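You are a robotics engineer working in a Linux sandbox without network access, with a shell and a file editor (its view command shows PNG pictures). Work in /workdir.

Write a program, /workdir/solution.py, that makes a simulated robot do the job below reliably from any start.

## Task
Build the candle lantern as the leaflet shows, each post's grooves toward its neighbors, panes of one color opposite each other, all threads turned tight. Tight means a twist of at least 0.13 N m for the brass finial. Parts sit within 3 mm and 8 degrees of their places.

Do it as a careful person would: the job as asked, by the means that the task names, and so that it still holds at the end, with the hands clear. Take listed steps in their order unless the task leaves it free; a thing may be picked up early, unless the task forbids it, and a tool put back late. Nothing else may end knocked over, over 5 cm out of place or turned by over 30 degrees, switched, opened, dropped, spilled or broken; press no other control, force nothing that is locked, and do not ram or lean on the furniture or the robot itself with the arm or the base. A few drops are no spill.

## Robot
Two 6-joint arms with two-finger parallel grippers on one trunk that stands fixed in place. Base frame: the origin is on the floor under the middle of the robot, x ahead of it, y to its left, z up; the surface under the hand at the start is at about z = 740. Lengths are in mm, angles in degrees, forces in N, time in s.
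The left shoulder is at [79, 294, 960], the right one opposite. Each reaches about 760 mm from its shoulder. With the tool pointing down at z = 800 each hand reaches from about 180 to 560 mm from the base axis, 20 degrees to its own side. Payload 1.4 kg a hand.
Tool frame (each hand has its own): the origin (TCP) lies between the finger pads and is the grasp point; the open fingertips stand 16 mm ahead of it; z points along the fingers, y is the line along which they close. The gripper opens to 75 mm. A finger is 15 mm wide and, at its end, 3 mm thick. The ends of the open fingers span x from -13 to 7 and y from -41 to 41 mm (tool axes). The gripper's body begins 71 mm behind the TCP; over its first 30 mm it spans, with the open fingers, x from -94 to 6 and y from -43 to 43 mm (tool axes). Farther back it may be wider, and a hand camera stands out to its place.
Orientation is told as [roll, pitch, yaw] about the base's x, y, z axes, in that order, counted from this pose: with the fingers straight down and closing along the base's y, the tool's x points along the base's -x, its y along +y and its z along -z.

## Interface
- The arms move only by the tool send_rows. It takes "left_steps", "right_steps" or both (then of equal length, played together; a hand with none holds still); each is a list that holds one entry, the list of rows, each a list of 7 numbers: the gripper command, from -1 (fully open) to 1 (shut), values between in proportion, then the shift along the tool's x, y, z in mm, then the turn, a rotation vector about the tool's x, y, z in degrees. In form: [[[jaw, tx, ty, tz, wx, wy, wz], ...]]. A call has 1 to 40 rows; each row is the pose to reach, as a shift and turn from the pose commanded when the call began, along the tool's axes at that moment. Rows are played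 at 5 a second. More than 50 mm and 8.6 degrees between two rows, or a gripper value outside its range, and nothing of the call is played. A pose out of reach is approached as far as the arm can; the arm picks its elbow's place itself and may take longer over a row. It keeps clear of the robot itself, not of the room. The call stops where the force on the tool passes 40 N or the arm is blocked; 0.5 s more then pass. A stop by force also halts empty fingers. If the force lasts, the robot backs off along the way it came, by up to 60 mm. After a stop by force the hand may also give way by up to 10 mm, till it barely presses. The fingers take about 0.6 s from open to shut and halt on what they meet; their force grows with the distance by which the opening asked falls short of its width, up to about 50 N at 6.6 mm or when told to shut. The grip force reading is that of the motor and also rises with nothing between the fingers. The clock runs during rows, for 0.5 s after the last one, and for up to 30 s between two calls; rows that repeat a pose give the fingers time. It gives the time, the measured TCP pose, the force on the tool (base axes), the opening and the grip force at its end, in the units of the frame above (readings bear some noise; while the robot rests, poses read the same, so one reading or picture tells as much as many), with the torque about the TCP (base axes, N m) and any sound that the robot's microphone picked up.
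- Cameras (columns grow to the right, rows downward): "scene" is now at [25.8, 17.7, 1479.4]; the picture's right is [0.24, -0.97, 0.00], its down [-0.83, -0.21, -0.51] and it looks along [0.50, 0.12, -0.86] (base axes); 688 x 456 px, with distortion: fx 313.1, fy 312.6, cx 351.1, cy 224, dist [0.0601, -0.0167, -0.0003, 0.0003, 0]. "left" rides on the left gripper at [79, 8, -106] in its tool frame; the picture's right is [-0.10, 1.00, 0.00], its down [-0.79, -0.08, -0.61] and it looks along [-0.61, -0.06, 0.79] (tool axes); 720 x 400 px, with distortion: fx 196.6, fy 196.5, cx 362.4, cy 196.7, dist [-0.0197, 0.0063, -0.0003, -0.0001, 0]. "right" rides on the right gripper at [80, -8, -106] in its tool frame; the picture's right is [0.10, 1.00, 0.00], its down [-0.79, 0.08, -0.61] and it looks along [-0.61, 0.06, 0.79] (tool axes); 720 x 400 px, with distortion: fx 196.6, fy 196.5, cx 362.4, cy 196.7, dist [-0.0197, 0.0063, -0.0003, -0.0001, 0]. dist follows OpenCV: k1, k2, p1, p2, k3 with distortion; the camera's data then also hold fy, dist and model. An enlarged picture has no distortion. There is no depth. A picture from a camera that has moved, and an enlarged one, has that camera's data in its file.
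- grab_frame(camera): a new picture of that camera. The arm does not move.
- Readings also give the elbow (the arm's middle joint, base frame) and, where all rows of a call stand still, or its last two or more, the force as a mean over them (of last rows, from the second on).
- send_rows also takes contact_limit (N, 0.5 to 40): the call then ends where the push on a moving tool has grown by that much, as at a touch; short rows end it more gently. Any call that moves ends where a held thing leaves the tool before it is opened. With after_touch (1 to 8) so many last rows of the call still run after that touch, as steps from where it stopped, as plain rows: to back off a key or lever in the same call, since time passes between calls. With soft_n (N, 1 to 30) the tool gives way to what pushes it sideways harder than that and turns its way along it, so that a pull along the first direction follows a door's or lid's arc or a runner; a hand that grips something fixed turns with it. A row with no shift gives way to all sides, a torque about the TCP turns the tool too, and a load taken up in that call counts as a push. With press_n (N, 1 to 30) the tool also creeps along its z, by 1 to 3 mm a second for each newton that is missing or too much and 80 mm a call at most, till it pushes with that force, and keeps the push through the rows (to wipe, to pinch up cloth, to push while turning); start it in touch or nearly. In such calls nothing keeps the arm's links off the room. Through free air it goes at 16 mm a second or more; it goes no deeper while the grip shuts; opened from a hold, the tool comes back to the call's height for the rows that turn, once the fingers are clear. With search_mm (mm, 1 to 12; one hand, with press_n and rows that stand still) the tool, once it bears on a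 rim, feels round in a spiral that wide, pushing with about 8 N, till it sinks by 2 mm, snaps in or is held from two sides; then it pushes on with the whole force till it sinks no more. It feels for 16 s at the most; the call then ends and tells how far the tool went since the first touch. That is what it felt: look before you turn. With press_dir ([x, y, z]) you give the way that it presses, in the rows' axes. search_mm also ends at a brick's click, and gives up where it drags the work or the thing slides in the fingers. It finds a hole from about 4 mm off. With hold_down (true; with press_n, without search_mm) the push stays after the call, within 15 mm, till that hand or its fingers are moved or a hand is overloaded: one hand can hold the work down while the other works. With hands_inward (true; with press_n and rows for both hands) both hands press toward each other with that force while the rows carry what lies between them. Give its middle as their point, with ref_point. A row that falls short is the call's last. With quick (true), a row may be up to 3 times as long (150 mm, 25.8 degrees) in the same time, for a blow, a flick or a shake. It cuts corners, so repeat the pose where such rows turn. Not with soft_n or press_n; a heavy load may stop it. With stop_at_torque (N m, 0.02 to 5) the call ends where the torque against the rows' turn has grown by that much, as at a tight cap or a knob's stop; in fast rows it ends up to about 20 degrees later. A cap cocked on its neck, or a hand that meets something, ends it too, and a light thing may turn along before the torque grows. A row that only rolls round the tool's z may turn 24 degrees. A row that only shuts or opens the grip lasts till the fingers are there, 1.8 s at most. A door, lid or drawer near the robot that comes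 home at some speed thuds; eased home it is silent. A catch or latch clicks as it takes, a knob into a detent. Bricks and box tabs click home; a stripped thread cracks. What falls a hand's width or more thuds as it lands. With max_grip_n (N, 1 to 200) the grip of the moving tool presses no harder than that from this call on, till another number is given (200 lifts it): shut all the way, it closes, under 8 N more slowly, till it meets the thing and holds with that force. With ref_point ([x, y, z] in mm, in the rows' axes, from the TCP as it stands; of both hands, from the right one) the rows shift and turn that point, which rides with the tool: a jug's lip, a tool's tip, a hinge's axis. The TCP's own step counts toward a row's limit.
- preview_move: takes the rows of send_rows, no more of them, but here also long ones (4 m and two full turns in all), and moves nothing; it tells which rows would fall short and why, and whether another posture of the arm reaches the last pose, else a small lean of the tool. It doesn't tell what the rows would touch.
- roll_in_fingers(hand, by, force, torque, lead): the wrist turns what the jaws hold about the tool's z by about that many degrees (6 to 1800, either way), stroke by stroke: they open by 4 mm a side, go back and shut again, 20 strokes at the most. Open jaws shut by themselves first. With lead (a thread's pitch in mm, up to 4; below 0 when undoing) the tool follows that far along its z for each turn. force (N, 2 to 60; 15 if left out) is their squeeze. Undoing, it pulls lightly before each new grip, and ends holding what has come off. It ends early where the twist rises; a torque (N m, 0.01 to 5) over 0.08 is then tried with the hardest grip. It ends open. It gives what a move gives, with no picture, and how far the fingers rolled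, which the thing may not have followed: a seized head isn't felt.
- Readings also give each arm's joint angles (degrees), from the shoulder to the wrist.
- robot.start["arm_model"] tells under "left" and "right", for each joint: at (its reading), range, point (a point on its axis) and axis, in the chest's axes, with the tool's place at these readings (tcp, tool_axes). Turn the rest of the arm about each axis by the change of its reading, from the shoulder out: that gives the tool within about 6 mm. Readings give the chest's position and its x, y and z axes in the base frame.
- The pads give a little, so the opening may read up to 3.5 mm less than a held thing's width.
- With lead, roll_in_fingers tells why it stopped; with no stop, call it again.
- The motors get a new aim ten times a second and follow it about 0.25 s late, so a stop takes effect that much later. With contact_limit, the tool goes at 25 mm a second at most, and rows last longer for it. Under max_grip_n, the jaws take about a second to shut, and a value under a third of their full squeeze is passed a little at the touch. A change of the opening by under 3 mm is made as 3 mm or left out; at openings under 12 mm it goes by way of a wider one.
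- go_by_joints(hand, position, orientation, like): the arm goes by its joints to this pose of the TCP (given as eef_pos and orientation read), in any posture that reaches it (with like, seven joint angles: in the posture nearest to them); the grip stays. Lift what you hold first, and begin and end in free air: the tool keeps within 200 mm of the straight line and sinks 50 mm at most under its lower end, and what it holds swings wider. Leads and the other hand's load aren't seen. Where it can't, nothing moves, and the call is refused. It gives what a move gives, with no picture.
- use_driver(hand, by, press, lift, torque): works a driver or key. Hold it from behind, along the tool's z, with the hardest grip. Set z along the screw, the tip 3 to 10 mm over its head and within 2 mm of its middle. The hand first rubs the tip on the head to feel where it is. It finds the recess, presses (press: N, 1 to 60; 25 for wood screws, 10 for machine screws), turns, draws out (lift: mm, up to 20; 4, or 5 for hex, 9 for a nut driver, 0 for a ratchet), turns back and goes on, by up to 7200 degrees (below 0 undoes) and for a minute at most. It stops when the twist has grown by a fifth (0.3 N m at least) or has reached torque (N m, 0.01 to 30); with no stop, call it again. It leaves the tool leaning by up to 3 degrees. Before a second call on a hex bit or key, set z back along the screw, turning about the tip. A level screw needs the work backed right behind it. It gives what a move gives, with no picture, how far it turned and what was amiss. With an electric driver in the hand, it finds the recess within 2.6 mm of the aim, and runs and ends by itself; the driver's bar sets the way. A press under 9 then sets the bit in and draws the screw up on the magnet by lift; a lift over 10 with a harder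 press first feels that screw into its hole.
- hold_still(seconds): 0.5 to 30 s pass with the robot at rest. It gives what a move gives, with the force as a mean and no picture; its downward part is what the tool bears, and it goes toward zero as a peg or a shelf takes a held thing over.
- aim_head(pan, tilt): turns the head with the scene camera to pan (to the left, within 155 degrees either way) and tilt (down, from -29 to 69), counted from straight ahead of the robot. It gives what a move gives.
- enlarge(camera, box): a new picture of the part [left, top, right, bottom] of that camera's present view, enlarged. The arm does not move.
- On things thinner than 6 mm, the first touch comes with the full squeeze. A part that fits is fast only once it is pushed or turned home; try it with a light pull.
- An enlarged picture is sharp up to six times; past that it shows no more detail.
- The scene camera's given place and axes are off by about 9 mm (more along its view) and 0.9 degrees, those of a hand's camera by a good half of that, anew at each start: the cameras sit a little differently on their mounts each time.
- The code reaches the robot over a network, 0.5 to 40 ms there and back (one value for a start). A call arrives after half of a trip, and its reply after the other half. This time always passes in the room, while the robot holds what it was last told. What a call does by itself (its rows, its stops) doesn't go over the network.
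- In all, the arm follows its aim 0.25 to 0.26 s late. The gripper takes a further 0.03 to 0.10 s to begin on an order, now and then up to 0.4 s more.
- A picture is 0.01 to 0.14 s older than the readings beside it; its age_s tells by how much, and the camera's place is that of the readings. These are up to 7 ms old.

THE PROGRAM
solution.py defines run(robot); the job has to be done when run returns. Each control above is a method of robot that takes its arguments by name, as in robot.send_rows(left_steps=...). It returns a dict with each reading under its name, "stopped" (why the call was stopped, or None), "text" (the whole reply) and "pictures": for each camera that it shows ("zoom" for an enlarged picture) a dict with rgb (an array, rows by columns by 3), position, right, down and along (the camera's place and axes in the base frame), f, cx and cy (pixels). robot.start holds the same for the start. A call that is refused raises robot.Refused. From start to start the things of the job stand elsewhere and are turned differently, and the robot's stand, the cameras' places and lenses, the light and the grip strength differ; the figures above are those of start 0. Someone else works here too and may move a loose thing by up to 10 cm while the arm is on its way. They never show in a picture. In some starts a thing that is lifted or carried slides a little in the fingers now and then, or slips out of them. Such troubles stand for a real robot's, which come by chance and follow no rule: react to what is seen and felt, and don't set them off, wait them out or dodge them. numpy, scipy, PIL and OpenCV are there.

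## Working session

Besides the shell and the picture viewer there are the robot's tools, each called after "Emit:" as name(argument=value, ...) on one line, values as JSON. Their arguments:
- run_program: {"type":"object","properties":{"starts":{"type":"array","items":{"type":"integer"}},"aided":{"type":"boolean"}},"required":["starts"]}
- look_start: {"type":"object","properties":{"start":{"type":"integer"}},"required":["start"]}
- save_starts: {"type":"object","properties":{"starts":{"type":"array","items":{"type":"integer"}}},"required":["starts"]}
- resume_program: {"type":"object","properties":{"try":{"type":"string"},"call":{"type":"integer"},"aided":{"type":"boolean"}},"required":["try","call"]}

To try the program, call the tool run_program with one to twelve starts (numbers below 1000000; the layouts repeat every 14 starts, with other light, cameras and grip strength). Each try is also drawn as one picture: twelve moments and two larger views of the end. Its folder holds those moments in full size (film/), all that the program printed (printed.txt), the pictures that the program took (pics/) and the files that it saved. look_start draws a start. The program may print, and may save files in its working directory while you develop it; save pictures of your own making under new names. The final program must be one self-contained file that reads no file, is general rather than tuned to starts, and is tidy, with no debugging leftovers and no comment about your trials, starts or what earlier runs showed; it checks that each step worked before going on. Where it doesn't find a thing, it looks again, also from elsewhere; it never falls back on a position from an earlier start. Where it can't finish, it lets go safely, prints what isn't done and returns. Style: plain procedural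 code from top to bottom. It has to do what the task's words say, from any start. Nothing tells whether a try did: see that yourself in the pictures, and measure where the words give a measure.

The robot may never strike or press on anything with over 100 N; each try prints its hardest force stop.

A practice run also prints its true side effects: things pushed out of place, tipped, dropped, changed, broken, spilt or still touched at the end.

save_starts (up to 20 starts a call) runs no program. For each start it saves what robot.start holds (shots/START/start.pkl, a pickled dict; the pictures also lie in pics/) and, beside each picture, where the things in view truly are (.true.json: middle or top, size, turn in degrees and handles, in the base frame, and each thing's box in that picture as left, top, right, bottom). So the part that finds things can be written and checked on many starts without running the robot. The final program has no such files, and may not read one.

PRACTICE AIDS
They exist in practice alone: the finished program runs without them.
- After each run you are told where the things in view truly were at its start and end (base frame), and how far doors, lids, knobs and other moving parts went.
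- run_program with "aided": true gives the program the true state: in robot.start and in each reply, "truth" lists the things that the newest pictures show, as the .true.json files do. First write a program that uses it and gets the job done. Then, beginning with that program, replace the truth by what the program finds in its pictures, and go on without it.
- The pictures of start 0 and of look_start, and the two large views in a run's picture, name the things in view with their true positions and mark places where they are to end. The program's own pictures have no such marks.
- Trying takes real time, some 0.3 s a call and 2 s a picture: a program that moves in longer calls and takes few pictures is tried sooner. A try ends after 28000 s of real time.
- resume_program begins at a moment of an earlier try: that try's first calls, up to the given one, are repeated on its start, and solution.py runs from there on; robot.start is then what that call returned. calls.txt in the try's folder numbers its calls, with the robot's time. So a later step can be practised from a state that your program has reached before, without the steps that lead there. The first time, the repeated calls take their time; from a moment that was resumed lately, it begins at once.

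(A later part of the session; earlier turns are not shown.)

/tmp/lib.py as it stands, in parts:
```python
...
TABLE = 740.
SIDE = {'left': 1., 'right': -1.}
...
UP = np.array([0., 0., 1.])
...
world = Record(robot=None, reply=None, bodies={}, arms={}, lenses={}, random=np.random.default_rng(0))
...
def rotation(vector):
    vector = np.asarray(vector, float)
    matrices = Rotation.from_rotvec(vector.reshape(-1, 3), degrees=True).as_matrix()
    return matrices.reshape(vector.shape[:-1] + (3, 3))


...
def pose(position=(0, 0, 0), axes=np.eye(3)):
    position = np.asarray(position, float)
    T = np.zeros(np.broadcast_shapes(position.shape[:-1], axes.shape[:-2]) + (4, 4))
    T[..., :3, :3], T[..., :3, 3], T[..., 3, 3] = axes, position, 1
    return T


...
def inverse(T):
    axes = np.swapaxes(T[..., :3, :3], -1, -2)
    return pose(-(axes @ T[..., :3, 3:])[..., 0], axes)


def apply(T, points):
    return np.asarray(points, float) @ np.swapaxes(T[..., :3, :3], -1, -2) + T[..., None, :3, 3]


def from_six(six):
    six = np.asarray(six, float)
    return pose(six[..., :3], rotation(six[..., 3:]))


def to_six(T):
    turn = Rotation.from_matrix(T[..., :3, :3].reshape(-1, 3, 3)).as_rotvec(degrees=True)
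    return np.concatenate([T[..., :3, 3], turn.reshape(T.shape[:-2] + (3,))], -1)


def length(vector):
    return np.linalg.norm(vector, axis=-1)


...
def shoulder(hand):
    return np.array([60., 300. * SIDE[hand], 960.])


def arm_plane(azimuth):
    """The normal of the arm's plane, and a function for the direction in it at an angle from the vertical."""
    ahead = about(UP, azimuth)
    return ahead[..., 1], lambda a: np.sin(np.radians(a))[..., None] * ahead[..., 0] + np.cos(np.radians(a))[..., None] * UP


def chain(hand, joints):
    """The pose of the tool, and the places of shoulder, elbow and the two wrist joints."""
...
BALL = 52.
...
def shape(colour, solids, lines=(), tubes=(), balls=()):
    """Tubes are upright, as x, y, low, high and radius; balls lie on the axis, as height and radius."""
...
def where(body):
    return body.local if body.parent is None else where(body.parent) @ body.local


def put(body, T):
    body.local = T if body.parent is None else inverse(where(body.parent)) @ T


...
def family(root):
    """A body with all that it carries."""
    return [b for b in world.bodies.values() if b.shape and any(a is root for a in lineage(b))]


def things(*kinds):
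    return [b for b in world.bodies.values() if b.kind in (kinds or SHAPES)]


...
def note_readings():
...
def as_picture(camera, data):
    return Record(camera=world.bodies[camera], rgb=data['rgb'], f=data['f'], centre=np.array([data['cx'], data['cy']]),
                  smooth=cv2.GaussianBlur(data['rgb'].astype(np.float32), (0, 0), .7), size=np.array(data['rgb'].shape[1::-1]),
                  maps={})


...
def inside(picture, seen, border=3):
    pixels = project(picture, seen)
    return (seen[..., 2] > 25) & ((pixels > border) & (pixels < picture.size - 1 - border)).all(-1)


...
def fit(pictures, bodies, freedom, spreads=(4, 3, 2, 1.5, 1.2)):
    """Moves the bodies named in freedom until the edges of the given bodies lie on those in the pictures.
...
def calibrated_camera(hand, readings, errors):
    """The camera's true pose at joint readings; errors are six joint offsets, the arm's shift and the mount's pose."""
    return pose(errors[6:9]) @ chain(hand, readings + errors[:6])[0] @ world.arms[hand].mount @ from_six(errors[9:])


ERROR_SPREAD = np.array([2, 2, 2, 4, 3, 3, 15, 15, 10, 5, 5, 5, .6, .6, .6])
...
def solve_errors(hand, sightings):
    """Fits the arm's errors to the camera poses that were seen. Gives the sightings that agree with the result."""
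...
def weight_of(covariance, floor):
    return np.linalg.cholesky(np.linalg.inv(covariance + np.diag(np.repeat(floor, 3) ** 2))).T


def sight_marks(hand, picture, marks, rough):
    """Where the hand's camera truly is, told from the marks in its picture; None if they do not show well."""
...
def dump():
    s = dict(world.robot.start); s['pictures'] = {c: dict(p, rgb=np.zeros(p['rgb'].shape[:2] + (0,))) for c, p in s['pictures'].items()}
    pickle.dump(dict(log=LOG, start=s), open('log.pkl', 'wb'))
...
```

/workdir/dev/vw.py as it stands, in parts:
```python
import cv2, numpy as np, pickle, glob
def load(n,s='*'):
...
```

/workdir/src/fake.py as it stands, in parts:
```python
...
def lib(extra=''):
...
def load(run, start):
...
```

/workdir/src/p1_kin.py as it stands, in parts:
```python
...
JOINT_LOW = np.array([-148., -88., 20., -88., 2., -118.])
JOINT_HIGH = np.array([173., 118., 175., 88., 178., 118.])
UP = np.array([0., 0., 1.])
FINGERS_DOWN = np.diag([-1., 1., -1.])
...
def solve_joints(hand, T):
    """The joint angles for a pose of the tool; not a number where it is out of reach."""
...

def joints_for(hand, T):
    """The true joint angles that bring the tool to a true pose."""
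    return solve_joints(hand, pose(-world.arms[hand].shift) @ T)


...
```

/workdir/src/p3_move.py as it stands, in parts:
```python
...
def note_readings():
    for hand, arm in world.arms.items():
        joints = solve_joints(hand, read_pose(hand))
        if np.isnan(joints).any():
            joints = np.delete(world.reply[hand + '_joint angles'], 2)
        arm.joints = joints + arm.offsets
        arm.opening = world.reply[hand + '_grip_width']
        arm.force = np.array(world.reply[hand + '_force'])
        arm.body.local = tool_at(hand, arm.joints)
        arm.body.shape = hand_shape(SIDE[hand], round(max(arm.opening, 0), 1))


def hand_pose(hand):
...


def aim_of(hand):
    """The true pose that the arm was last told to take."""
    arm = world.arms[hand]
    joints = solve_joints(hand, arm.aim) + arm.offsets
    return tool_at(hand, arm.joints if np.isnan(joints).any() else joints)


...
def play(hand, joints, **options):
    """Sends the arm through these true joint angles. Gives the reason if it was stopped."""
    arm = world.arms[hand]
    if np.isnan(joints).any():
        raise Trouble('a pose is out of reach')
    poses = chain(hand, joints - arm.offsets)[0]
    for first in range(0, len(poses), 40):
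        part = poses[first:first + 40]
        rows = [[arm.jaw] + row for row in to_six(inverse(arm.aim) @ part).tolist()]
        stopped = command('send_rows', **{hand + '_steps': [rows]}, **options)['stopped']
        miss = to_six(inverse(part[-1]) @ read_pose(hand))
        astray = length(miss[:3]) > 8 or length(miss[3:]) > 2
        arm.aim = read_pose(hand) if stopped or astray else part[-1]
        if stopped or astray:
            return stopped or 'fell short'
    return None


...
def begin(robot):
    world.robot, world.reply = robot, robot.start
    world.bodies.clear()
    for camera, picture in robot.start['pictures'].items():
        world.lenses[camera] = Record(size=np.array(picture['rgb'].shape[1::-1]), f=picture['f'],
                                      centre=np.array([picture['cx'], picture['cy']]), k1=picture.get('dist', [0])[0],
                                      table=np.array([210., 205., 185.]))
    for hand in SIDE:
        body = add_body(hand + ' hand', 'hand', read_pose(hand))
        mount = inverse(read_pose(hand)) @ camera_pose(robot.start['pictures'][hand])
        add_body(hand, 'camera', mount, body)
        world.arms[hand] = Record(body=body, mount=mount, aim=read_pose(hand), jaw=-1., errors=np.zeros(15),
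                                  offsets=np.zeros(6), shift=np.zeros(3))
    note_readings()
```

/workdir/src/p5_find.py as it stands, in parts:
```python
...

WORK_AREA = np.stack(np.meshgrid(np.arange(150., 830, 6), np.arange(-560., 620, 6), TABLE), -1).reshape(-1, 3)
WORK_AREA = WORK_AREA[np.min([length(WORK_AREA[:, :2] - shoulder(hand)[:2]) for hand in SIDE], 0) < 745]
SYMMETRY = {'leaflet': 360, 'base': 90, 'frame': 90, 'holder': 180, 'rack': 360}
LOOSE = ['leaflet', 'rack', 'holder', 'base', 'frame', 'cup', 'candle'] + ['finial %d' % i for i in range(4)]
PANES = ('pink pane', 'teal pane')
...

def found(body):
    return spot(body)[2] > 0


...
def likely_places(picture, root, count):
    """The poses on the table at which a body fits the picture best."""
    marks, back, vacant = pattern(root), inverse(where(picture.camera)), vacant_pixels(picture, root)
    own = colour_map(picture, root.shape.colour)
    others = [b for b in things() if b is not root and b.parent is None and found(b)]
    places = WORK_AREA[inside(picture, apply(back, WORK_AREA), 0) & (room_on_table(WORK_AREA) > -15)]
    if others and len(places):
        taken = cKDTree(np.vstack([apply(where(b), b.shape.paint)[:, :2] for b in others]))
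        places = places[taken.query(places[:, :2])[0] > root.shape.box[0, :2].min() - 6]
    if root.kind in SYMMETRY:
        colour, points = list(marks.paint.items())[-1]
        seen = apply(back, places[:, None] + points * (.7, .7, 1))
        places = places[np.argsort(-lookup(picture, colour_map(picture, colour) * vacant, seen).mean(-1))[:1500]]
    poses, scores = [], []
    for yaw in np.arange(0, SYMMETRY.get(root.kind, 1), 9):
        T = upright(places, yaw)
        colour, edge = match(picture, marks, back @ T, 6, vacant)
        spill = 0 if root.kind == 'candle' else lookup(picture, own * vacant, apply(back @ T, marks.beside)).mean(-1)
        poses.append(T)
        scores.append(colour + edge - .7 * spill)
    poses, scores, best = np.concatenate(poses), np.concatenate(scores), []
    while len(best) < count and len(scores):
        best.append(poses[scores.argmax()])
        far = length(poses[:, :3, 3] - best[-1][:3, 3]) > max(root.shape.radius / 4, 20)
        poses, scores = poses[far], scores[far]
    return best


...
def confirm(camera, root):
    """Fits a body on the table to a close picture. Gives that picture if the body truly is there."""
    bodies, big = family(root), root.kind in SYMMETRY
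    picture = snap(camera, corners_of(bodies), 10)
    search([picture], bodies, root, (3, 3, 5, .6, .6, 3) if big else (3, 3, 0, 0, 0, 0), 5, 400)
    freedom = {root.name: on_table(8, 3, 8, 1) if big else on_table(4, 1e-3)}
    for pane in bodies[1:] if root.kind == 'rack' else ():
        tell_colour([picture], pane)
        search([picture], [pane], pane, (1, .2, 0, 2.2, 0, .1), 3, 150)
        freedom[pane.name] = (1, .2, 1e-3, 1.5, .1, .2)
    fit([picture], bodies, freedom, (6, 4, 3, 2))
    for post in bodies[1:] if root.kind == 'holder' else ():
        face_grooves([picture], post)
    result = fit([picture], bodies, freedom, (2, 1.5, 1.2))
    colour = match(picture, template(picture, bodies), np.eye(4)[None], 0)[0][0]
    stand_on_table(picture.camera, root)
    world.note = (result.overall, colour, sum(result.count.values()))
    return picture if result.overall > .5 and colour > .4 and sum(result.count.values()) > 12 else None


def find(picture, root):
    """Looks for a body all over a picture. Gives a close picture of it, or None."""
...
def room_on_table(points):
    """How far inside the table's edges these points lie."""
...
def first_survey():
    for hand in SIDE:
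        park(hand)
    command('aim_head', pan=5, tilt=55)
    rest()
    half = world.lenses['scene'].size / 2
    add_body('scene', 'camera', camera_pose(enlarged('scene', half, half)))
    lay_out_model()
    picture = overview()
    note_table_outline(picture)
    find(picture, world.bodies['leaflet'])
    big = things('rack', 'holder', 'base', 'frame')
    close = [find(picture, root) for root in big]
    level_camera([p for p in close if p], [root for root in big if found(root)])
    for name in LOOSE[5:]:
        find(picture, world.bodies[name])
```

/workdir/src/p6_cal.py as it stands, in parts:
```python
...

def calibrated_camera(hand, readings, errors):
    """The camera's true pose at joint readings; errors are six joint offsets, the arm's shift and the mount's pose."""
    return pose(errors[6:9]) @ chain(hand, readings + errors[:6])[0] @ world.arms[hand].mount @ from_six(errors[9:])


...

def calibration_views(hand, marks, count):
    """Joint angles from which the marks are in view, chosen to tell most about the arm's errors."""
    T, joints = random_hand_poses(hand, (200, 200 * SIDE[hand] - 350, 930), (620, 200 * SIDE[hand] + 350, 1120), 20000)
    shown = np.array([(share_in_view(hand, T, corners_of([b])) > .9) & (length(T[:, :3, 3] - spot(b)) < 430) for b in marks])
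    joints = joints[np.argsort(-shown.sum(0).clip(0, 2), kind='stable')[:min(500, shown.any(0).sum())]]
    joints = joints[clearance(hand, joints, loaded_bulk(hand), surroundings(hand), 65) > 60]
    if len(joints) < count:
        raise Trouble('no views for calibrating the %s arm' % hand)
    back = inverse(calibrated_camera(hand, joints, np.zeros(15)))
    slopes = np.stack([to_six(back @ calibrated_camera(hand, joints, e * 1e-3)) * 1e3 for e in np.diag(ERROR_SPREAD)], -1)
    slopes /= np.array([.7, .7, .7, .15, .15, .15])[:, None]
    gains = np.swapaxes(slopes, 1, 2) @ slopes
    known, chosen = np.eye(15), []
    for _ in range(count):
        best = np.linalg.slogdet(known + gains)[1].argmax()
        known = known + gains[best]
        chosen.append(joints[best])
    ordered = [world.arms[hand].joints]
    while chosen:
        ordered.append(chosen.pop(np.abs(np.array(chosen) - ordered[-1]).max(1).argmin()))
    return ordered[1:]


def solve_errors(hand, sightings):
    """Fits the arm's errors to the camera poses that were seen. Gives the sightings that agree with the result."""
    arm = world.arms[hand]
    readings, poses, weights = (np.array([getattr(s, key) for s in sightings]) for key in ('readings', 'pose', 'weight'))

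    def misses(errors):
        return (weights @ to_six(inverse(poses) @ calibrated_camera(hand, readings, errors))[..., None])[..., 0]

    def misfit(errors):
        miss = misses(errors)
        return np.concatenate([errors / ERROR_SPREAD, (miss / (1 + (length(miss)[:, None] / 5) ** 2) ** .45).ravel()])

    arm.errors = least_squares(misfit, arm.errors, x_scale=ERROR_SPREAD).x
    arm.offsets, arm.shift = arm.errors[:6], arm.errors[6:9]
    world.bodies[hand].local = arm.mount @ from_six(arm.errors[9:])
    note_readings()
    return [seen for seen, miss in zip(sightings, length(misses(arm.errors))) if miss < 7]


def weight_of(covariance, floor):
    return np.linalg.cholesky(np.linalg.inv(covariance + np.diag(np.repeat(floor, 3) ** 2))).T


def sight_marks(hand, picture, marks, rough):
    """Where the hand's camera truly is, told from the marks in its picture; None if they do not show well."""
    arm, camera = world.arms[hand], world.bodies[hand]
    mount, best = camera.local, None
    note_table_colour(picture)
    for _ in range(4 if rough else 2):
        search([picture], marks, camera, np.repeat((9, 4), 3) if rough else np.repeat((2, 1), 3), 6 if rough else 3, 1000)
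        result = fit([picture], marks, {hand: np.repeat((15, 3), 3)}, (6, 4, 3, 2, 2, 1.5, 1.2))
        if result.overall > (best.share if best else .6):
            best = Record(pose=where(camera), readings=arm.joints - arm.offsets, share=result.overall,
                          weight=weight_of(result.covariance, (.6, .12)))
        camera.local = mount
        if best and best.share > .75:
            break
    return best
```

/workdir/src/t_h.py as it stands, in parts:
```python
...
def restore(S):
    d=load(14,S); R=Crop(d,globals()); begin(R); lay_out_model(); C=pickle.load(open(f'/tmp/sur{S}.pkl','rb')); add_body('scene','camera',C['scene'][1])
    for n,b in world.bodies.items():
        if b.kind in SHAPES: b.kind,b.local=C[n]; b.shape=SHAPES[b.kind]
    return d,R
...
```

View /workdir/v/a.png

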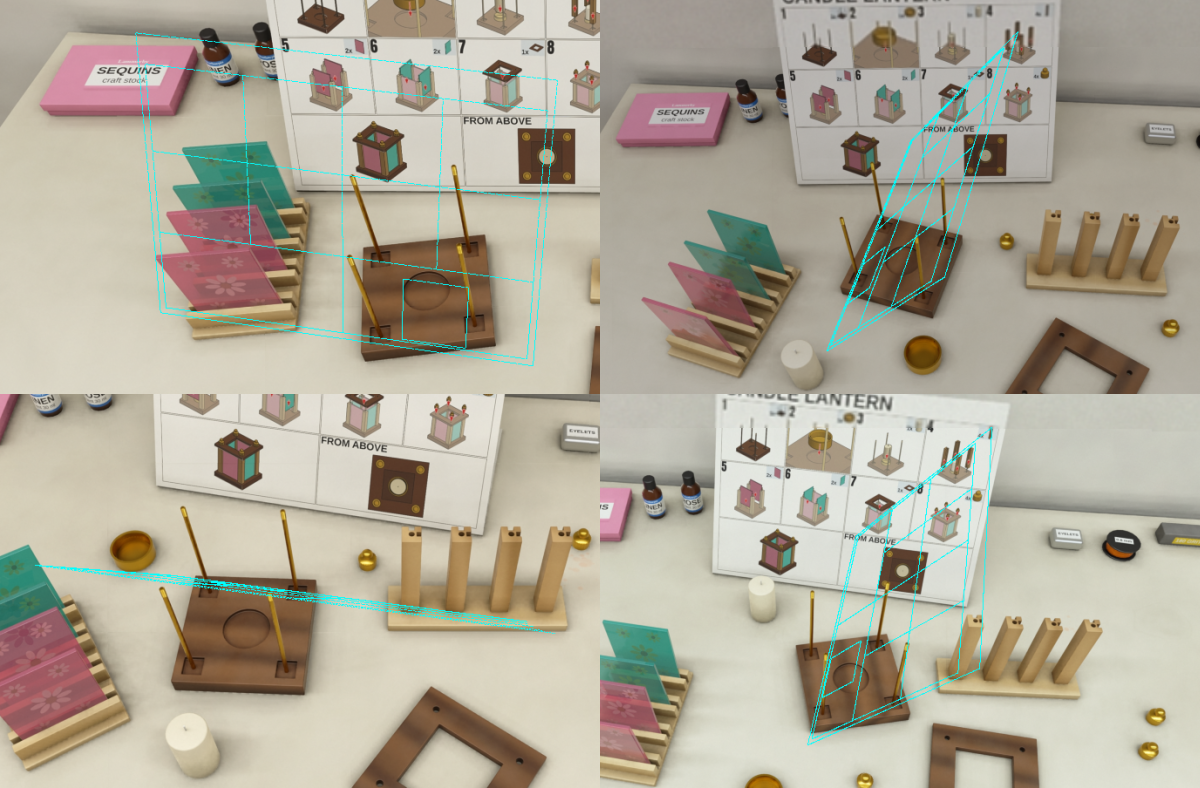

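```bash
cd /workdir/src; python3 - <<'E'
s=open('p5_find.py').read()
s=s.replace('''WORK_AREA = np.stack(np.meshgrid(np.arange(150., 830, 6), np.arange(-560., 620, 6), TABLE), -1).reshape(-1, 3)
WORK_AREA = WORK_AREA[np.min([length(WORK_AREA[:, :2] - shoulder(hand)[:2]) for hand in SIDE], 0) < 745]
''','''WORK_AREA = np.stack(np.meshgrid(np.arange(150., 900, 6), np.arange(-560., 620, 6), TABLE), -1).reshape(-1, 3)
''')
s=s.replace('''def found(body):''','''def distance_to_arms(points):
    return np.min([length(points[..., :2] - shoulder(hand)[:2]) for hand in SIDE], 0)


def found(body):''')
s=s.replace('''    places = WORK_AREA[inside(picture, apply(back, WORK_AREA), 0) & (room_on_table(WORK_AREA) > -15)]
''','''    places = WORK_AREA[(distance_to_arms(WORK_AREA) < 740 + .4 * root.shape.radius) & (room_on_table(WORK_AREA) > -15)]
    places = places[inside(picture, apply(back, places), 0)]
''')
s=s.replace("> root.shape.box[0, :2].min() - 6]","> min(root.shape.box[0, :2].min() - 6, 40)]")
s=s.replace("mean(-1))[:1500]]","mean(-1))[:900]]")
s=s.replace("np.arange(0, SYMMETRY.get(root.kind, 1), 9):","np.arange(-135, -135 + SYMMETRY.get(root.kind, 1), 3 if root.kind == 'leaflet' else 9):")
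s=s.replace("'leaflet': 360,","'leaflet': 90,").replace("LOOSE = ['leaflet', 'rack', 'holder', 'base', 'frame',","LOOSE = ['rack', 'holder', 'base', 'frame', 'leaflet',")
s=s.replace("    find(picture, world.bodies['leaflet'])\n","").replace("LOOSE[5:]","LOOSE[4:]")
s=s.replace("np.arange(-135, -135 + SYM","np.arange(-150, -150 + SYM").replace("'leaflet': 90,","'leaflet': 120,")
open('p5_find.py','w').write(s)
E
(python3 t_g.py 28 37 41 > /tmp/o2 2>&1 &  python3 t_g.py 36 29 31 35 2>&1 | tail -20; wait; tail /tmp/o2) | cut -c1-330
```

```text
36 10.6 16 rac 0.92/0.78/1038 hol 0.88/0.82/962 bas 0.93/0.91/514 lea 0.69/0.98/558 [ 670.92 -287.49]
   gauge [-10.25  -5.01  -0.34] 
29 11.3 16 rac 0.79/0.72/913 hol 0.91/0.82/1024 bas 0.96/0.90/514 lea 0.68/0.95/893 [666.3   64.57]
   gauge [ 9.09  4.45 -0.21] 
31 11.6 16 rac 0.82/0.75/903 hol 0.95/0.74/960 bas 0.96/0.87/512 lea 0.68/0.93/740 [703.26 108.78]
   gauge [ 4.04 -0.07 -0.6 ] 
35 10.7 18 rac 0.91/0.73/1055 hol 0.89/0.72/1437 bas 0.97/0.88/515 lea 0.59/0.93/889 fin! 0.21/0.20/77 fin! 0.35/0.07/78 fin! 0.28/0.01/78 [740.49  27.45]
   gauge [ 7.11  5.42 -0.1 ] fi136.2/-2
28 11.6 16 rac 0.89/0.75/768 hol 0.93/0.83/961 bas 0.94/0.90/513 lea 0.58/0.91/740 [712.55  58.8 ]
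   gauge [-1.11  3.42  0.37] 
37 10.5 16 rac 0.83/0.75/954 hol 0.86/0.71/1411 bas 0.94/0.89/512 lea 0.66/0.84/830 [770.31   0.39]
   gauge [13.08 -3.66 -0.48] 
41 11.6 16 rac 0.84/0.78/964 hol 0.94/0.70/940 bas 0.94/0.92/511 lea 0.61/0.95/743 [713.12 -99.47]
   gauge [ 3.95 10.41  0.6 ] 
```

```bash
cd /workdir/src; sed -i 's/result.overall > .5 and colour > .4/result.overall > .45 and colour > .4/' p5_find.py; cat > t_j.py <<'E'
from t_h import *
import t_h
for S in map(int,sys.argv[1:]):
    d,R=restore(S); marks=things('base','frame','holder','post'); marks=[b for b in marks if found(b)]
    for h in SIDE:
        seen=[]; t=time.time(); sh=[]
        for p in d['log']:
            if p['tag']=='cal' and p['cam']==h:
                world.reply=p['r']; note_readings(); s=sight_marks(h,as_picture(h,p),marks,len(seen)<4); sh.append(s.share if s else 0)
                if s: seen.append(s); good=solve_errors(h,seen)
        a=world.arms[h]; res=np.array([to_six(inverse(s.pose)@calibrated_camera(h,s.readings,a.errors)) for s in seen])
        w=[length(s.weight@r) for s,r in zip(seen,res)]
        print(S,h,round(time.time()-t),len(good),(np.array(sh)*100).astype(int),'miss',np.round(w,1),'\n    rms',np.sqrt((res**2).mean(0)),'e',a.errors.round(1))
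E
(python3 t_j.py 28 37 41 > /tmp/o2 2>&1 &  python3 t_j.py 36 29 31 35 2>&1 | tail -20; wait; tail -12 /tmp/o2) | cut -c1-330
```

```text
Traceback (most recent call last):
  File "/workdir/src/t_j.py", line 13, in <module>
    print(S,h,round(time.time()-t),len(good),(np.array(sh)*100).astype(int),'miss',np.round(w,1),'\n    rms',np.sqrt((res**2).mean(0)),'e',a.errors.round(1))
                                       ^^^^
NameError: name 'good' is not defined
Traceback (most recent call last):
  File "/workdir/src/t_j.py", line 13, in <module>
    print(S,h,round(time.time()-t),len(good),(np.array(sh)*100).astype(int),'miss',np.round(w,1),'\n    rms',np.sqrt((res**2).mean(0)),'e',a.errors.round(1))
                                       ^^^^
NameError: name 'good' is not defined
```

```bash
cd /workdir/src; sed -i "s/d=load(14,S); R=Crop(d,globals()); begin(R); lay_out_model()/d=load(14,S); R=Crop(d,globals()); begin(Rec(d)); world.robot=R; world.reply=R.r; note_readings(); lay_out_model()/" t_h.py
(python3 t_j.py 28 37 41 > /tmp/o2 2>&1 &  python3 t_j.py 36 29 31 35 2>&1 | tail -20; wait; tail -12 /tmp/o2) | cut -c1-330
```

```text
36 left 4 8 [90 89 89 92 89 86 93 93 86] miss [7.2 3.1 2.8 3.2 3.  2.  1.8 1.9 4.7] 
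    rms [1.1  1.11 1.07 0.19 0.28 0.19] e [ 0.5  0.7 -0.9  2.3  3.6 -3.4 11.3 -0.  -3.1 -1.1  7.4 -9.   0.3 -0.3 -0. ]
36 right 5 5 [88 86 87 97 85 88 89 91 95] miss [9.8 2.7 4.6 2.6 9.5 1.5 7.7 4.6 7.9] 
    rms [1.71 2.42 1.48 0.45 0.41 0.49] e [ 0.3 -0.   0.   0.9  0.5 -0.5 14.7  7.  -0.7  1.1 -4.2  0.4  0.1  0.1  0. ]
29 left 4 9 [95 92 90 79 89 91 92 97 90] miss [2.  3.3 4.4 1.9 5.8 4.5 3.4 2.4 5.4] 
    rms [1.13 1.39 1.19 0.5  0.26 0.29] e [ 0.5 -0.3 -0.1  1.3  2.3  0.1 -4.9 -5.8 -5.  -3.4  1.3 -0.6 -0.4 -0.   0.1]
29 right 4 9 [95 86 88 90 88 93 89 93 92] miss [4.1 3.  1.5 1.4 4.9 3.3 3.  2.1 3.4] 
    rms [0.79 0.91 0.64 0.32 0.17 0.23] e [ 0.4  0.1 -0.1  0.9  1.2 -0.9 -5.1 -2.  -3.   0.2  6.2 -1.4 -0.1 -0.2 -0.2]
31 left 4 9 [88 90 93 94 94 81 93 92 91] miss [1.4 2.6 2.7 5.  1.9 2.6 3.3 3.4 5.7] 
    rms [1.24 1.07 0.81 0.22 0.18 0.26] e [-1.2  0.1 -0.5  1.3 -1.3 -1.7 -4.8  1.  -1.7  0.2  0.8  1.6  0.3  0.5  0.4]
31 right 5 8 [94 94 92 87 92 91 91 85 86] miss [7.5 3.9 4.6 2.5 6.1 2.1 7.  2.4 2.6] 
    rms [1.28 1.95 1.22 0.43 0.14 0.3 ] e [ 0.1  0.4 -0.1 -0.3 -0.7 -0.8 -4.6  1.3  0.4 -0.8  3.   0.7  0.1 -0.  -0.1]
35 left 4 6 [98 98 89 93 92 96 95 96 96] miss [ 1.6  1.6  9.7 14.2  7.8  2.9  1.4  1.6  1.7] 
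    rms [2.61 2.09 1.45 0.85 0.37 0.33] e [  0.2   0.1  -0.3  -0.7  -0.1   1.  -13.6  -1.    0.2  -1.5   2.9   1.8  -0.3   0.6   0.5]
35 right 4 8 [93 90 90 89 93 95 84 85 88] miss [6.3 1.9 2.  2.2 7.2 5.8 1.4 1.5 2.7] 
    rms [1.03 2.01 1.15 0.36 0.23 0.3 ] e [ -0.2   0.4  -0.3  -1.3   0.3  -0.5 -14.5  -3.6   0.3   0.5  -0.6   1.6  -0.2   0.1   0. ]
28 left 5 9 [92 95 92 85 88 89 95 93 93] miss [4.1 3.5 3.3 5.2 4.4 1.4 4.1 3.8 3.3] 
    rms [1.01 1.44 0.68 0.32 0.28 0.21] e [ 0.6  0.3 -0.7  4.5 -0.5 -1.1 16.4 -0.5 -3.7 -2.6 -2.1  8.5 -0.2  0.3  0.4]
28 right 5 7 [85 89 90 91 91 93 89 94 92] miss [ 5.   3.2  7.   2.3  2.1 18.3  2.   3.   6.2] 
    rms [1.19 1.9  3.43 0.56 0.32 0.25] e [-0.8  0.4 -1.2  6.2  1.  -2.7 16.1  2.4 -6.7  2.4 -3.7  2.9 -0.5 -0.1 -0.3]
37 left 4 9 [92 79 85 92 92 89 98 97 93] miss [2.4 2.9 2.3 2.4 2.5 1.9 2.3 4.4 2.4] 
    rms [0.99 1.47 1.03 0.21 0.21 0.16] e [-0.5  0.4 -0.3  3.7 -0.7  0.8 -3.3  7.3 -1.4 -4.  -3.3 -9.4  0.4  0.1  0.1]
37 right 4 9 [96 95 87 95 93 92 95 81 91] miss [2.3 2.4 3.8 1.4 1.5 3.  3.7 1.3 3.4] 
    rms [0.96 0.94 0.96 0.27 0.19 0.16] e [  0.1   0.2  -0.2  -0.2  -1.   -2.1 -12.    3.6  -1.7   2.5  -2.    7.7  -0.4   0.1  -0.1]
41 left 5 7 [87 92 91 89 90 92 94 84 83] miss [7.8 2.9 3.4 3.6 1.6 2.9 9.6 1.2 1. ] 
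    rms [2.13 1.55 1.32 0.3  0.21 0.31] e [ -0.1   0.9  -1.2   2.9  -0.4  -1.4   3.6 -12.   -5.5   3.    9.  -10.4   0.9   0.3   0.2]
41 right 4 7 [85 85 91 90 93 82 82 92 92] miss [2.6 2.8 9.4 7.6 2.1 1.2 1.1 2.1 5.5] 
    rms [2.37 1.84 0.74 0.36 0.41 0.3 ] e [ -1.8  -0.3  -0.4   0.   -3.1   4.9  -9.3 -14.2  -5.   -1.9  -1.8  -0.1  -0.1  -0.    0.3]
```

```bash
cd /workdir/src; cat > t_k.py <<'E'
from t_h import *
out={}
for S in map(int,sys.argv[1:]):
    d,R=restore(S); marks=things('base','frame','holder','post')
    for h in SIDE:
        seen=[]; rec=[]; cam=world.bodies[h]
        for p in d['log']:
            if p['tag']=='cal' and p['cam']==h:
                world.reply=p['r']; note_readings(); pic=as_picture(h,p); s=sight_marks(h,pic,marks,len(seen)<4); pic.maps.clear()
                if not s: continue
                m=cam.local
                for n in ('base','frame','holder'):
                    put(cam,s.pose); B=family(world.bodies[n]); r=fit([pic],B,{h:np.repeat((15,3),3)},(4,3,2,1.5,1.2,1.2))
                    if r.overall>.75 and sum(r.count.values())>200: rec.append(Record(n=n,rel=inverse(where(world.bodies[n]))@where(cam),cov=r.covariance,q=s.readings,i=len(seen),force=p['r'][h+'_force']))
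                cam.local=m; seen.append(s); solve_errors(h,seen)
        out[S,h]=Record(rec=rec,e=world.arms[h].errors,mount=world.arms[h].mount,marks={n:where(world.bodies[n]) for n in ('base','frame','holder')})
pickle.dump(out,open('/tmp/k%s.pkl'%sys.argv[1],'wb'))
E
python3 t_k.py 28 37 41 &  python3 t_k.py 36 29 31 35; wait
cat > t_l.py <<'E'
from fake import *
exec(lib())
D={**pickle.load(open('/tmp/k28.pkl','rb')),**pickle.load(open('/tmp/k36.pkl','rb'))}
def torques(h,q):
    T,P=chain(h,q); com=apply(T,[(-30,0,-110)])[:,0]; n,way=arm_plane(-SIDE[h]*q[:,0]); a=way(90.)
    hz=lambda X,i:((X-P[:,i])*a).sum(-1)/100
    t3=hz(com,2); t2=hz(com,1)+.8*hz(P[:,2],1); t1=hz(com,0)+.8*hz(P[:,2],0)+1.*hz(P[:,1],0)
    ax4=SIDE[h]*way(q[:,1]+q[:,2]+q[:,3]-90); t4=(np.cross(com-P[:,3],-UP)*ax4).sum(-1)/100
    return np.column_stack([0*t1,t1,t2,t3,t4,0*t1])
def run(model):
    R=[];E=[]
    for (S,h),d in D.items():
        q=np.array([r.q for r in d.rec]); rel=np.array([r.rel for r in d.rec]); W=np.array([weight_of(r.cov,(.3,.06)) for r in d.rec]); idx=[('base','frame','holder').index(r.n) for r in d.rec]
        M=np.array([d.marks[n] for n in ('base','frame','holder')]); tq=torques(h,q)
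        u={r.i:r.q for r in d.rec}; prev=np.array([u.get(r.i-1,np.zeros(6)) for r in d.rec]); sg=np.sign(q-prev)
        sd=np.r_[ERROR_SPREAD,np.tile([1,1,.3,.1,.1,.4] if 'm' in model else [1e-4]*6,3),np.full(6,.5 if 'g' in model else 1e-5),np.full(6,.3 if 'b' in model else 1e-5),np.full(6,.3 if 's' in model else 1e-5),np.full(3,1. if 't' in model else 1e-5)]
        def res(x):
            qq=q+x[:6]+tq*x[33:39]+sg*x[39:45]+np.tanh(tq*5)*x[45:51]
            cam=pose(x[6:9])@pose(shoulder(h))@pose(axes=rotation(x[51:54]))@pose(-shoulder(h))@chain(h,qq)[0]@d.mount@from_six(x[9:15])
            return to_six(inverse((M@from_six(x[15:33].reshape(3,6)))[idx]@rel)@cam)
        s=least_squares(lambda z:np.r_[z,(W@res(z*sd)[...,None]).ravel()],np.r_[d.e/ERROR_SPREAD,np.zeros(39)],loss='soft_l1',f_scale=2,max_nfev=25)
        r=res(s.x*sd); R.append((W@r[...,None])[...,0]); E.append(s.x*sd)
    R=np.vstack(R); E=np.array(E); print(model,len(R),'wrms',np.sqrt((R**2).mean()).round(2),np.sqrt((R**2).mean(0)))
    for k,a,b in (('m',15,33),('g',33,39),('b',39,45),('s',45,51),('t',51,54)):
        if k in model[-1]: print('   mean',E[:,a:b].mean(0),'\n   sd  ',E[:,a:b].std(0))
for m in ('-','m','mg','mb','ms','mt'): run(m)
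E
python3 t_l.py
```

```text
- 165 wrms 1.97 [1.85 2.8  1.58 2.03 1.59 1.71]
m 165 wrms 1.34 [1.58 1.58 1.13 1.26 1.15 1.23]
   mean [-0.36  0.14  0.13 -0.23  0.03 -0.01  0.56 -0.14  0.07 -0.12 -0.05 -0.01  0.19  0.22 -0.22 -0.29 -0.02  0.05] 
   sd   [0.4  0.5  0.34 0.2  0.21 0.1  1.1  0.54 0.21 0.16 0.05 0.12 0.35 0.53 0.45 0.23 0.26 0.16]
mg 165 wrms 1.03 [1.09 1.18 0.92 1.08 1.01 0.89]
   mean [-0.    0.04  0.02  0.48 -0.08  0.  ] 
   sd   [0.   0.02 0.24 0.26 0.47 0.  ]
mb 165 wrms 1.19 [1.37 1.24 1.07 1.14 1.11 1.17]
   mean [-0.05  0.04 -0.01 -0.08 -0.05 -0.02] 
   sd   [0.04 0.08 0.08 0.1  0.07 0.08]
ms 165 wrms 1.14 [1.25 1.36 0.97 1.17 1.03 0.98]
   mean [ 0.    0.04  0.    0.29 -0.02  0.  ] 
   sd   [0.   0.06 0.01 0.17 0.16 0.  ]
mt 165 wrms 1.07 [1.44 1.08 0.96 1.01 0.95 0.9 ]
   mean [-0.04 -0.72 -0.02] 
   sd   [0.39 0.33 0.12]
```

```bash
cd /workdir/src; python3 - <<'E'
s=open('t_l.py').read()
s=s.replace("if k in model[-1]:","if k in model[1:]:").replace("for m in ('-','m','mg','mb','ms','mt'): run(m)","for m in sys.argv[1:]: run(m)").replace("print('   mean',E[:,a:b].mean(0),'\\n   sd  ',E[:,a:b].std(0))","print('  ',k,E[:,a:b].mean(0),'sd',E[:,a:b].std(0))")
s=s.replace("    for k,a,b in (('m'","    print('   e',E[:,:15].mean(0),'sd',E[:,:15].std(0))\n    for k,a,b in (('m'")
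open('t_l.py','w').write(s)
E
python3 t_l.py mgt mgtb > /tmp/o2 & python3 t_l.py -gt mgts; wait; cat /tmp/o2
```

```text
-gt 165 wrms 0.77 [1.03 0.81 0.83 0.54 0.72 0.58]
   e [ 0.08  0.34 -0.31  1.13 -0.15 -0.2   1.38 -1.77 -1.71 -0.04  0.65 -0.58  0.15  0.07  0.06] sd [ 0.48  0.32  0.66  1.88  1.56  1.93 11.35  6.22  1.82  2.23  3.96  5.7   0.36  0.24  0.23]
   g [-0.    0.04  0.09  0.45  0.7   0.  ] sd [0.   0.01 0.13 0.16 0.21 0.  ]
   t [-0.04 -0.96 -0.02] sd [0.24 0.34 0.12]
mgts 165 wrms 0.63 [0.84 0.59 0.68 0.46 0.66 0.5 ]
   e [ 0.08  0.43 -0.24  1.   -0.12 -0.21  1.12 -1.87 -0.85 -0.02  0.27 -0.29  0.17  0.06  0.05] sd [ 0.47  0.29  0.53  1.83  1.55  1.91 11.41  6.24  1.85  2.19  3.74  5.55  0.35  0.23  0.21]
   g [-0.    0.04  0.1   0.23  0.12  0.  ] sd [0.   0.01 0.08 0.19 0.21 0.  ]
   s [ 0.    0.02 -0.01  0.17  0.24 -0.  ] sd [0.   0.03 0.01 0.11 0.15 0.  ]
   t [-0.06 -0.98 -0.02] sd [0.21 0.31 0.12]
mgt 165 wrms 0.71 [0.97 0.71 0.75 0.49 0.68 0.52]
   e [ 0.09  0.36 -0.36  1.12 -0.13 -0.2   1.19 -1.75 -1.54 -0.03  0.58 -0.44  0.14  0.07  0.06] sd [ 0.49  0.31  0.66  1.86  1.56  1.93 11.38  6.21  1.81  2.23  3.79  5.56  0.36  0.24  0.23]
   g [-0.    0.04  0.1   0.45  0.62  0.  ] sd [0.   0.01 0.12 0.15 0.18 0.  ]
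   t [-0.05 -0.91 -0.02] sd [0.24 0.31 0.12]
mgtb 165 wrms 0.59 [0.68 0.55 0.68 0.5  0.62 0.49]
   e [ 0.1   0.29 -0.19  1.13 -0.12 -0.17  1.26 -1.82 -1.9   0.02  0.8  -0.64  0.13  0.07  0.05] sd [ 0.5   0.33  0.54  1.84  1.56  1.9  11.53  6.15  2.32  2.27  3.88  5.6   0.35  0.25  0.22]
   g [ 0.    0.05  0.06  0.47  0.5  -0.  ] sd [0.   0.02 0.11 0.18 0.23 0.  ]
   b [-0.03 -0.04 -0.01  0.01 -0.04 -0.04] sd [0.04 0.05 0.06 0.07 0.04 0.06]
   t [-0.03 -0.88 -0.02] sd [0.29 0.31 0.12]
```

```bash
cd /workdir/src; python3 - <<'E'
s=open('p1_kin.py').read()
old=s[s.index("def joints_for("):]
new='''def arm_errors(hand, errors):
    """What sets an arm's true pose apart from its readings: joint offsets, its root's pose, droop and camera mount."""
    root = pose(shoulder(hand)) @ from_six(errors[6:12]) @ pose(-shoulder(hand))
    return Record(values=errors, offsets=errors[:6], root=root, mount=from_six(errors[12:18]), stretch=errors[18:24], play=errors[24:])


def deviation(hand, joints, errors):
    """By how much the true joint angles exceed the readings: the arm's weight bends the joints and takes up their play."""
    T, points = chain(hand, joints)
    _, way = arm_plane(-SIDE[hand] * joints[..., 0])
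    weight = T[..., :3, :] @ (-30, 0, -110, 1)
    root, elbow, bend, far = np.moveaxis((np.concatenate([points[..., :3, :], weight[..., None, :]], -2) * way(90.)[..., None, :]).sum(-1), -1, 0)
    sideways = SIDE[hand] * (np.cross(UP, weight - points[..., 3, :]) * way(joints[..., 1:4].sum(-1) - 90)).sum(-1)
    moments = np.stack([0 * far, far + .8 * bend + elbow - 2.8 * root, far + .8 * bend - 1.8 * elbow, far - bend, sideways, 0 * far], -1) / 100
    return errors.offsets + errors.stretch * moments + errors.play * np.tanh(5 * moments)


def true_joints(hand, readings, errors):
    joints = readings + errors.offsets
    for _ in range(3):
        joints = readings + deviation(hand, joints, errors)
    return joints


def joints_for(hand, T):
    """The true joint angles that bring the tool to a true pose."""
    return solve_joints(hand, inverse(world.arms[hand].errors.root) @ T)


def tool_at(hand, joints):
    return world.arms[hand].errors.root @ chain(hand, joints)[0]


def slack(hand, joints):
    """How far the joints are from their limits, both truly and as they read; negative out of reach."""
    both = np.stack([joints, joints - world.arms[hand].errors.offsets])
    return np.nan_to_num(np.minimum(both - JOINT_LOW, JOINT_HIGH - both).min((0, -1)), nan=-99.)


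def arm_balls(hand, joints):
    """The middles of balls of radius BALL that cover the arm from the shoulder to the wrist."""
    points = apply(world.arms[hand].errors.root, chain(hand, joints)[1])
    share = np.linspace(0, 1, 6, endpoint=False)[:, None]
    links = [points[..., i:i + 1, :] * (1 - share) + points[..., i + 1:i + 2, :] * share for i in (0, 1)]
    return np.concatenate(links + [points[..., 2:, :]], -2)


'''
s=s.replace(old,new)
s=s.replace('''UP = np.array''','''# The usual size and the spread of an arm's errors, in the order of arm_errors.
ERROR_MEAN, ERROR_SPREAD = np.array([
    (0, 1), (.4, .7), (-.3, .9), (1, 2.5), (0, 2.2), (0, 2.5), (0, 15), (0, 10), (-1, 4), (0, .3), (-.95, .4), (0, .2),
    (0, 3), (0, 5), (0, 7), (0, .5), (0, .4), (0, .4),
    (0, .01), (.04, .02), (.1, .1), (.23, .2), (.12, .2), (0, .01), (0, .01), (.02, .03), (0, .02), (.17, .12), (.24, .15), (0, .01)]).T
UP = np.array''')
open('p1_kin.py','w').write(s)
s=open('p3_move.py').read()
s=s.replace("        arm.joints = joints + arm.offsets\n","        arm.readings, arm.joints = joints, true_joints(hand, joints, arm.errors)\n")
s=s.replace("    joints = solve_joints(hand, arm.aim) + arm.offsets\n    return tool_at(hand, arm.joints if np.isnan(joints).any() else joints)","    readings = solve_joints(hand, arm.aim)\n    return hand_pose(hand) if np.isnan(readings).any() else tool_at(hand, true_joints(hand, readings, arm.errors))")
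s=s.replace("chain(hand, joints - arm.offsets)[0]","chain(hand, joints - deviation(hand, joints, arm.errors))[0]")
s=s.replace('''jaw=-1., errors=np.zeros(15),
                                  offsets=np.zeros(6), shift=np.zeros(3))''','''jaw=-1., errors=arm_errors(hand, ERROR_MEAN))''')
open('p3_move.py','w').write(s)
s=open('p6_cal.py').read()
old=s[s.index("def calibrated_camera"):s.index("def calibration_views")]
s=s.replace(old,'''def calibrated_camera(hand, readings, values):
    """The true pose of the hand's camera at these joint readings, if the arm's errors have these values."""
    errors = arm_errors(hand, values)
    return errors.root @ chain(hand, true_joints(hand, readings, errors))[0] @ world.arms[hand].mount @ errors.mount


''')
s=s.replace("calibrated_camera(hand, joints, np.zeros(15))","calibrated_camera(hand, joints, ERROR_MEAN)").replace("calibrated_camera(hand, joints, e * 1e-3)","calibrated_camera(hand, joints, ERROR_MEAN + e * 1e-3)").replace("np.eye(15), []","np.eye(len(ERROR_MEAN)), []").replace("[.7, .7, .7, .15, .15, .15]","[.5, .5, .5, .1, .1, .1]")
s=s.replace("[errors / ERROR_SPREAD,","[(errors - ERROR_MEAN) / ERROR_SPREAD,")
old=s[s.index("    arm.errors = least_squares"):s.index("def weight_of")]
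s=s.replace(old,'''    sol = least_squares(misfit, arm.errors.values, x_scale=ERROR_SPREAD, max_nfev=20); world.cov = np.linalg.inv(sol.jac.T @ sol.jac)
    arm.errors = arm_errors(hand, sol.x)
    world.bodies[hand].local = arm.mount @ arm.errors.mount
    note_readings()
    return [seen for seen, miss in zip(sightings, length(misses(arm.errors.values))) if miss < 6]


''')
s=s.replace("readings=arm.joints - arm.offsets","readings=arm.readings").replace("(.6, .12)","(.35, .07)")
open('p6_cal.py','w').write(s)
s=open('t_j.py').read()
s=s.replace("s.readings,a.errors)","s.readings,a.errors.values)").replace("'e',a.errors.round(1)","'mount',a.errors.values[12:15].round(1),'sd',np.sqrt(np.diag(world.cov))[12:18]").replace("(np.array(sh)*100).astype(int),","").replace("'\\n    rms'","'rms'")
open('t_j.py','w').write(s)
E
(python3 t_j.py 28 37 41 > /tmp/o2 2>&1 &  python3 t_j.py 36 29 31 35 2>&1 | tail -20; wait; tail -12 /tmp/o2) | cut -c1-330
```

```text
36 left 7 8 miss [6.7 3.4 1.6 1.9 1.8 2.5 0.6 0.5 1.6] rms [0.66 0.73 0.53 0.11 0.21 0.05] mount [-0.7  7.1 -9.1] sd [0.87 0.47 0.33 0.04 0.23 0.3 ]
36 right 6 9 miss [1.3 2.4 3.  1.4 2.3 1.8 2.9 3.1 1.7] rms [0.58 0.51 0.52 0.06 0.12 0.09] mount [ 1.7 -4.7  1.4] sd [0.87 0.41 0.34 0.05 0.23 0.3 ]
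29 left 5 9 miss [1.1 1.1 0.5 2.1 1.3 1.3 1.9 1.8 1.8] rms [0.66 0.96 0.39 0.13 0.1  0.1 ] mount [-3.4  0.4  0.7] sd [0.86 0.77 0.57 0.05 0.24 0.3 ]
29 right 6 9 miss [0.9 6.  0.7 1.7 0.9 0.9 1.2 4.7 2.4] rms [0.41 1.22 0.78 0.22 0.09 0.25] mount [0.  3.7 0.4] sd [0.86 0.56 0.46 0.05 0.24 0.3 ]
31 left 6 9 miss [1.1 0.7 1.3 3.3 1.8 2.  0.9 1.  1.9] rms [0.35 0.36 0.25 0.06 0.1  0.05] mount [0.3 0.6 1.8] sd [0.88 0.67 0.46 0.05 0.23 0.3 ]
31 right 6 9 miss [1.4 3.5 2.7 2.  1.5 1.6 0.5 1.5 1.4] rms [0.42 0.37 0.52 0.05 0.1  0.06] mount [-1.   2.   0.2] sd [0.87 0.59 0.37 0.05 0.24 0.3 ]
35 left 5 9 miss [1.1 1.  3.4 1.9 4.  1.1 1.4 1.1 0.9] rms [0.48 0.91 0.58 0.08 0.12 0.08] mount [ 0.3  4.9 -1.3] sd [0.9  0.84 0.54 0.07 0.24 0.31]
35 right 5 9 miss [1.4 1.5 1.2 2.3 1.4 1.  0.8 0.7 2. ] rms [0.55 0.42 0.42 0.08 0.06 0.06] mount [ 0.8 -1.7  0.4] sd [0.88 0.61 0.43 0.05 0.24 0.3 ]
28 left 7 9 miss [4.7 1.6 1.1 5.5 2.  1.2 2.6 2.4 1.7] rms [1.05 1.48 0.33 0.21 0.15 0.09] mount [-2.7 -2.3  8.8] sd [0.84 0.64 0.48 0.06 0.24 0.3 ]
28 right 6 9 miss [2.4 2.  2.5 0.4 1.2 1.5 2.5 1.8 1.8] rms [0.79 0.34 0.43 0.05 0.08 0.1 ] mount [ 3.  -2.1  1.5] sd [0.88 0.62 0.43 0.05 0.24 0.3 ]
37 left 6 9 miss [1.5 2.3 3.1 0.7 0.8 1.1 1.7 1.8 1.6] rms [0.57 1.1  0.73 0.14 0.09 0.07] mount [-4.  -3.3 -9.6] sd [0.91 0.62 0.42 0.06 0.23 0.3 ]
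37 right 6 9 miss [0.8 1.9 1.6 1.7 0.9 2.5 2.1 0.9 2. ] rms [0.48 0.42 0.53 0.09 0.09 0.07] mount [ 2.3 -3.8  8.5] sd [0.86 0.67 0.45 0.06 0.24 0.3 ]
41 left 6 9 miss [0.9 0.9 1.4 5.  1.5 1.9 2.5 1.5 1.4] rms [0.69 0.49 0.34 0.08 0.11 0.04] mount [  3.5   6.9 -10.1] sd [0.88 0.49 0.4  0.05 0.23 0.3 ]
41 right 5 9 miss [1.7 0.9 1.8 1.9 0.9 1.  0.6 2.1 3.3] rms [0.5  0.46 0.56 0.05 0.13 0.07] mount [-1.1 -3.6  1.1] sd [0.88 0.58 0.5  0.05 0.23 0.3 ]
```

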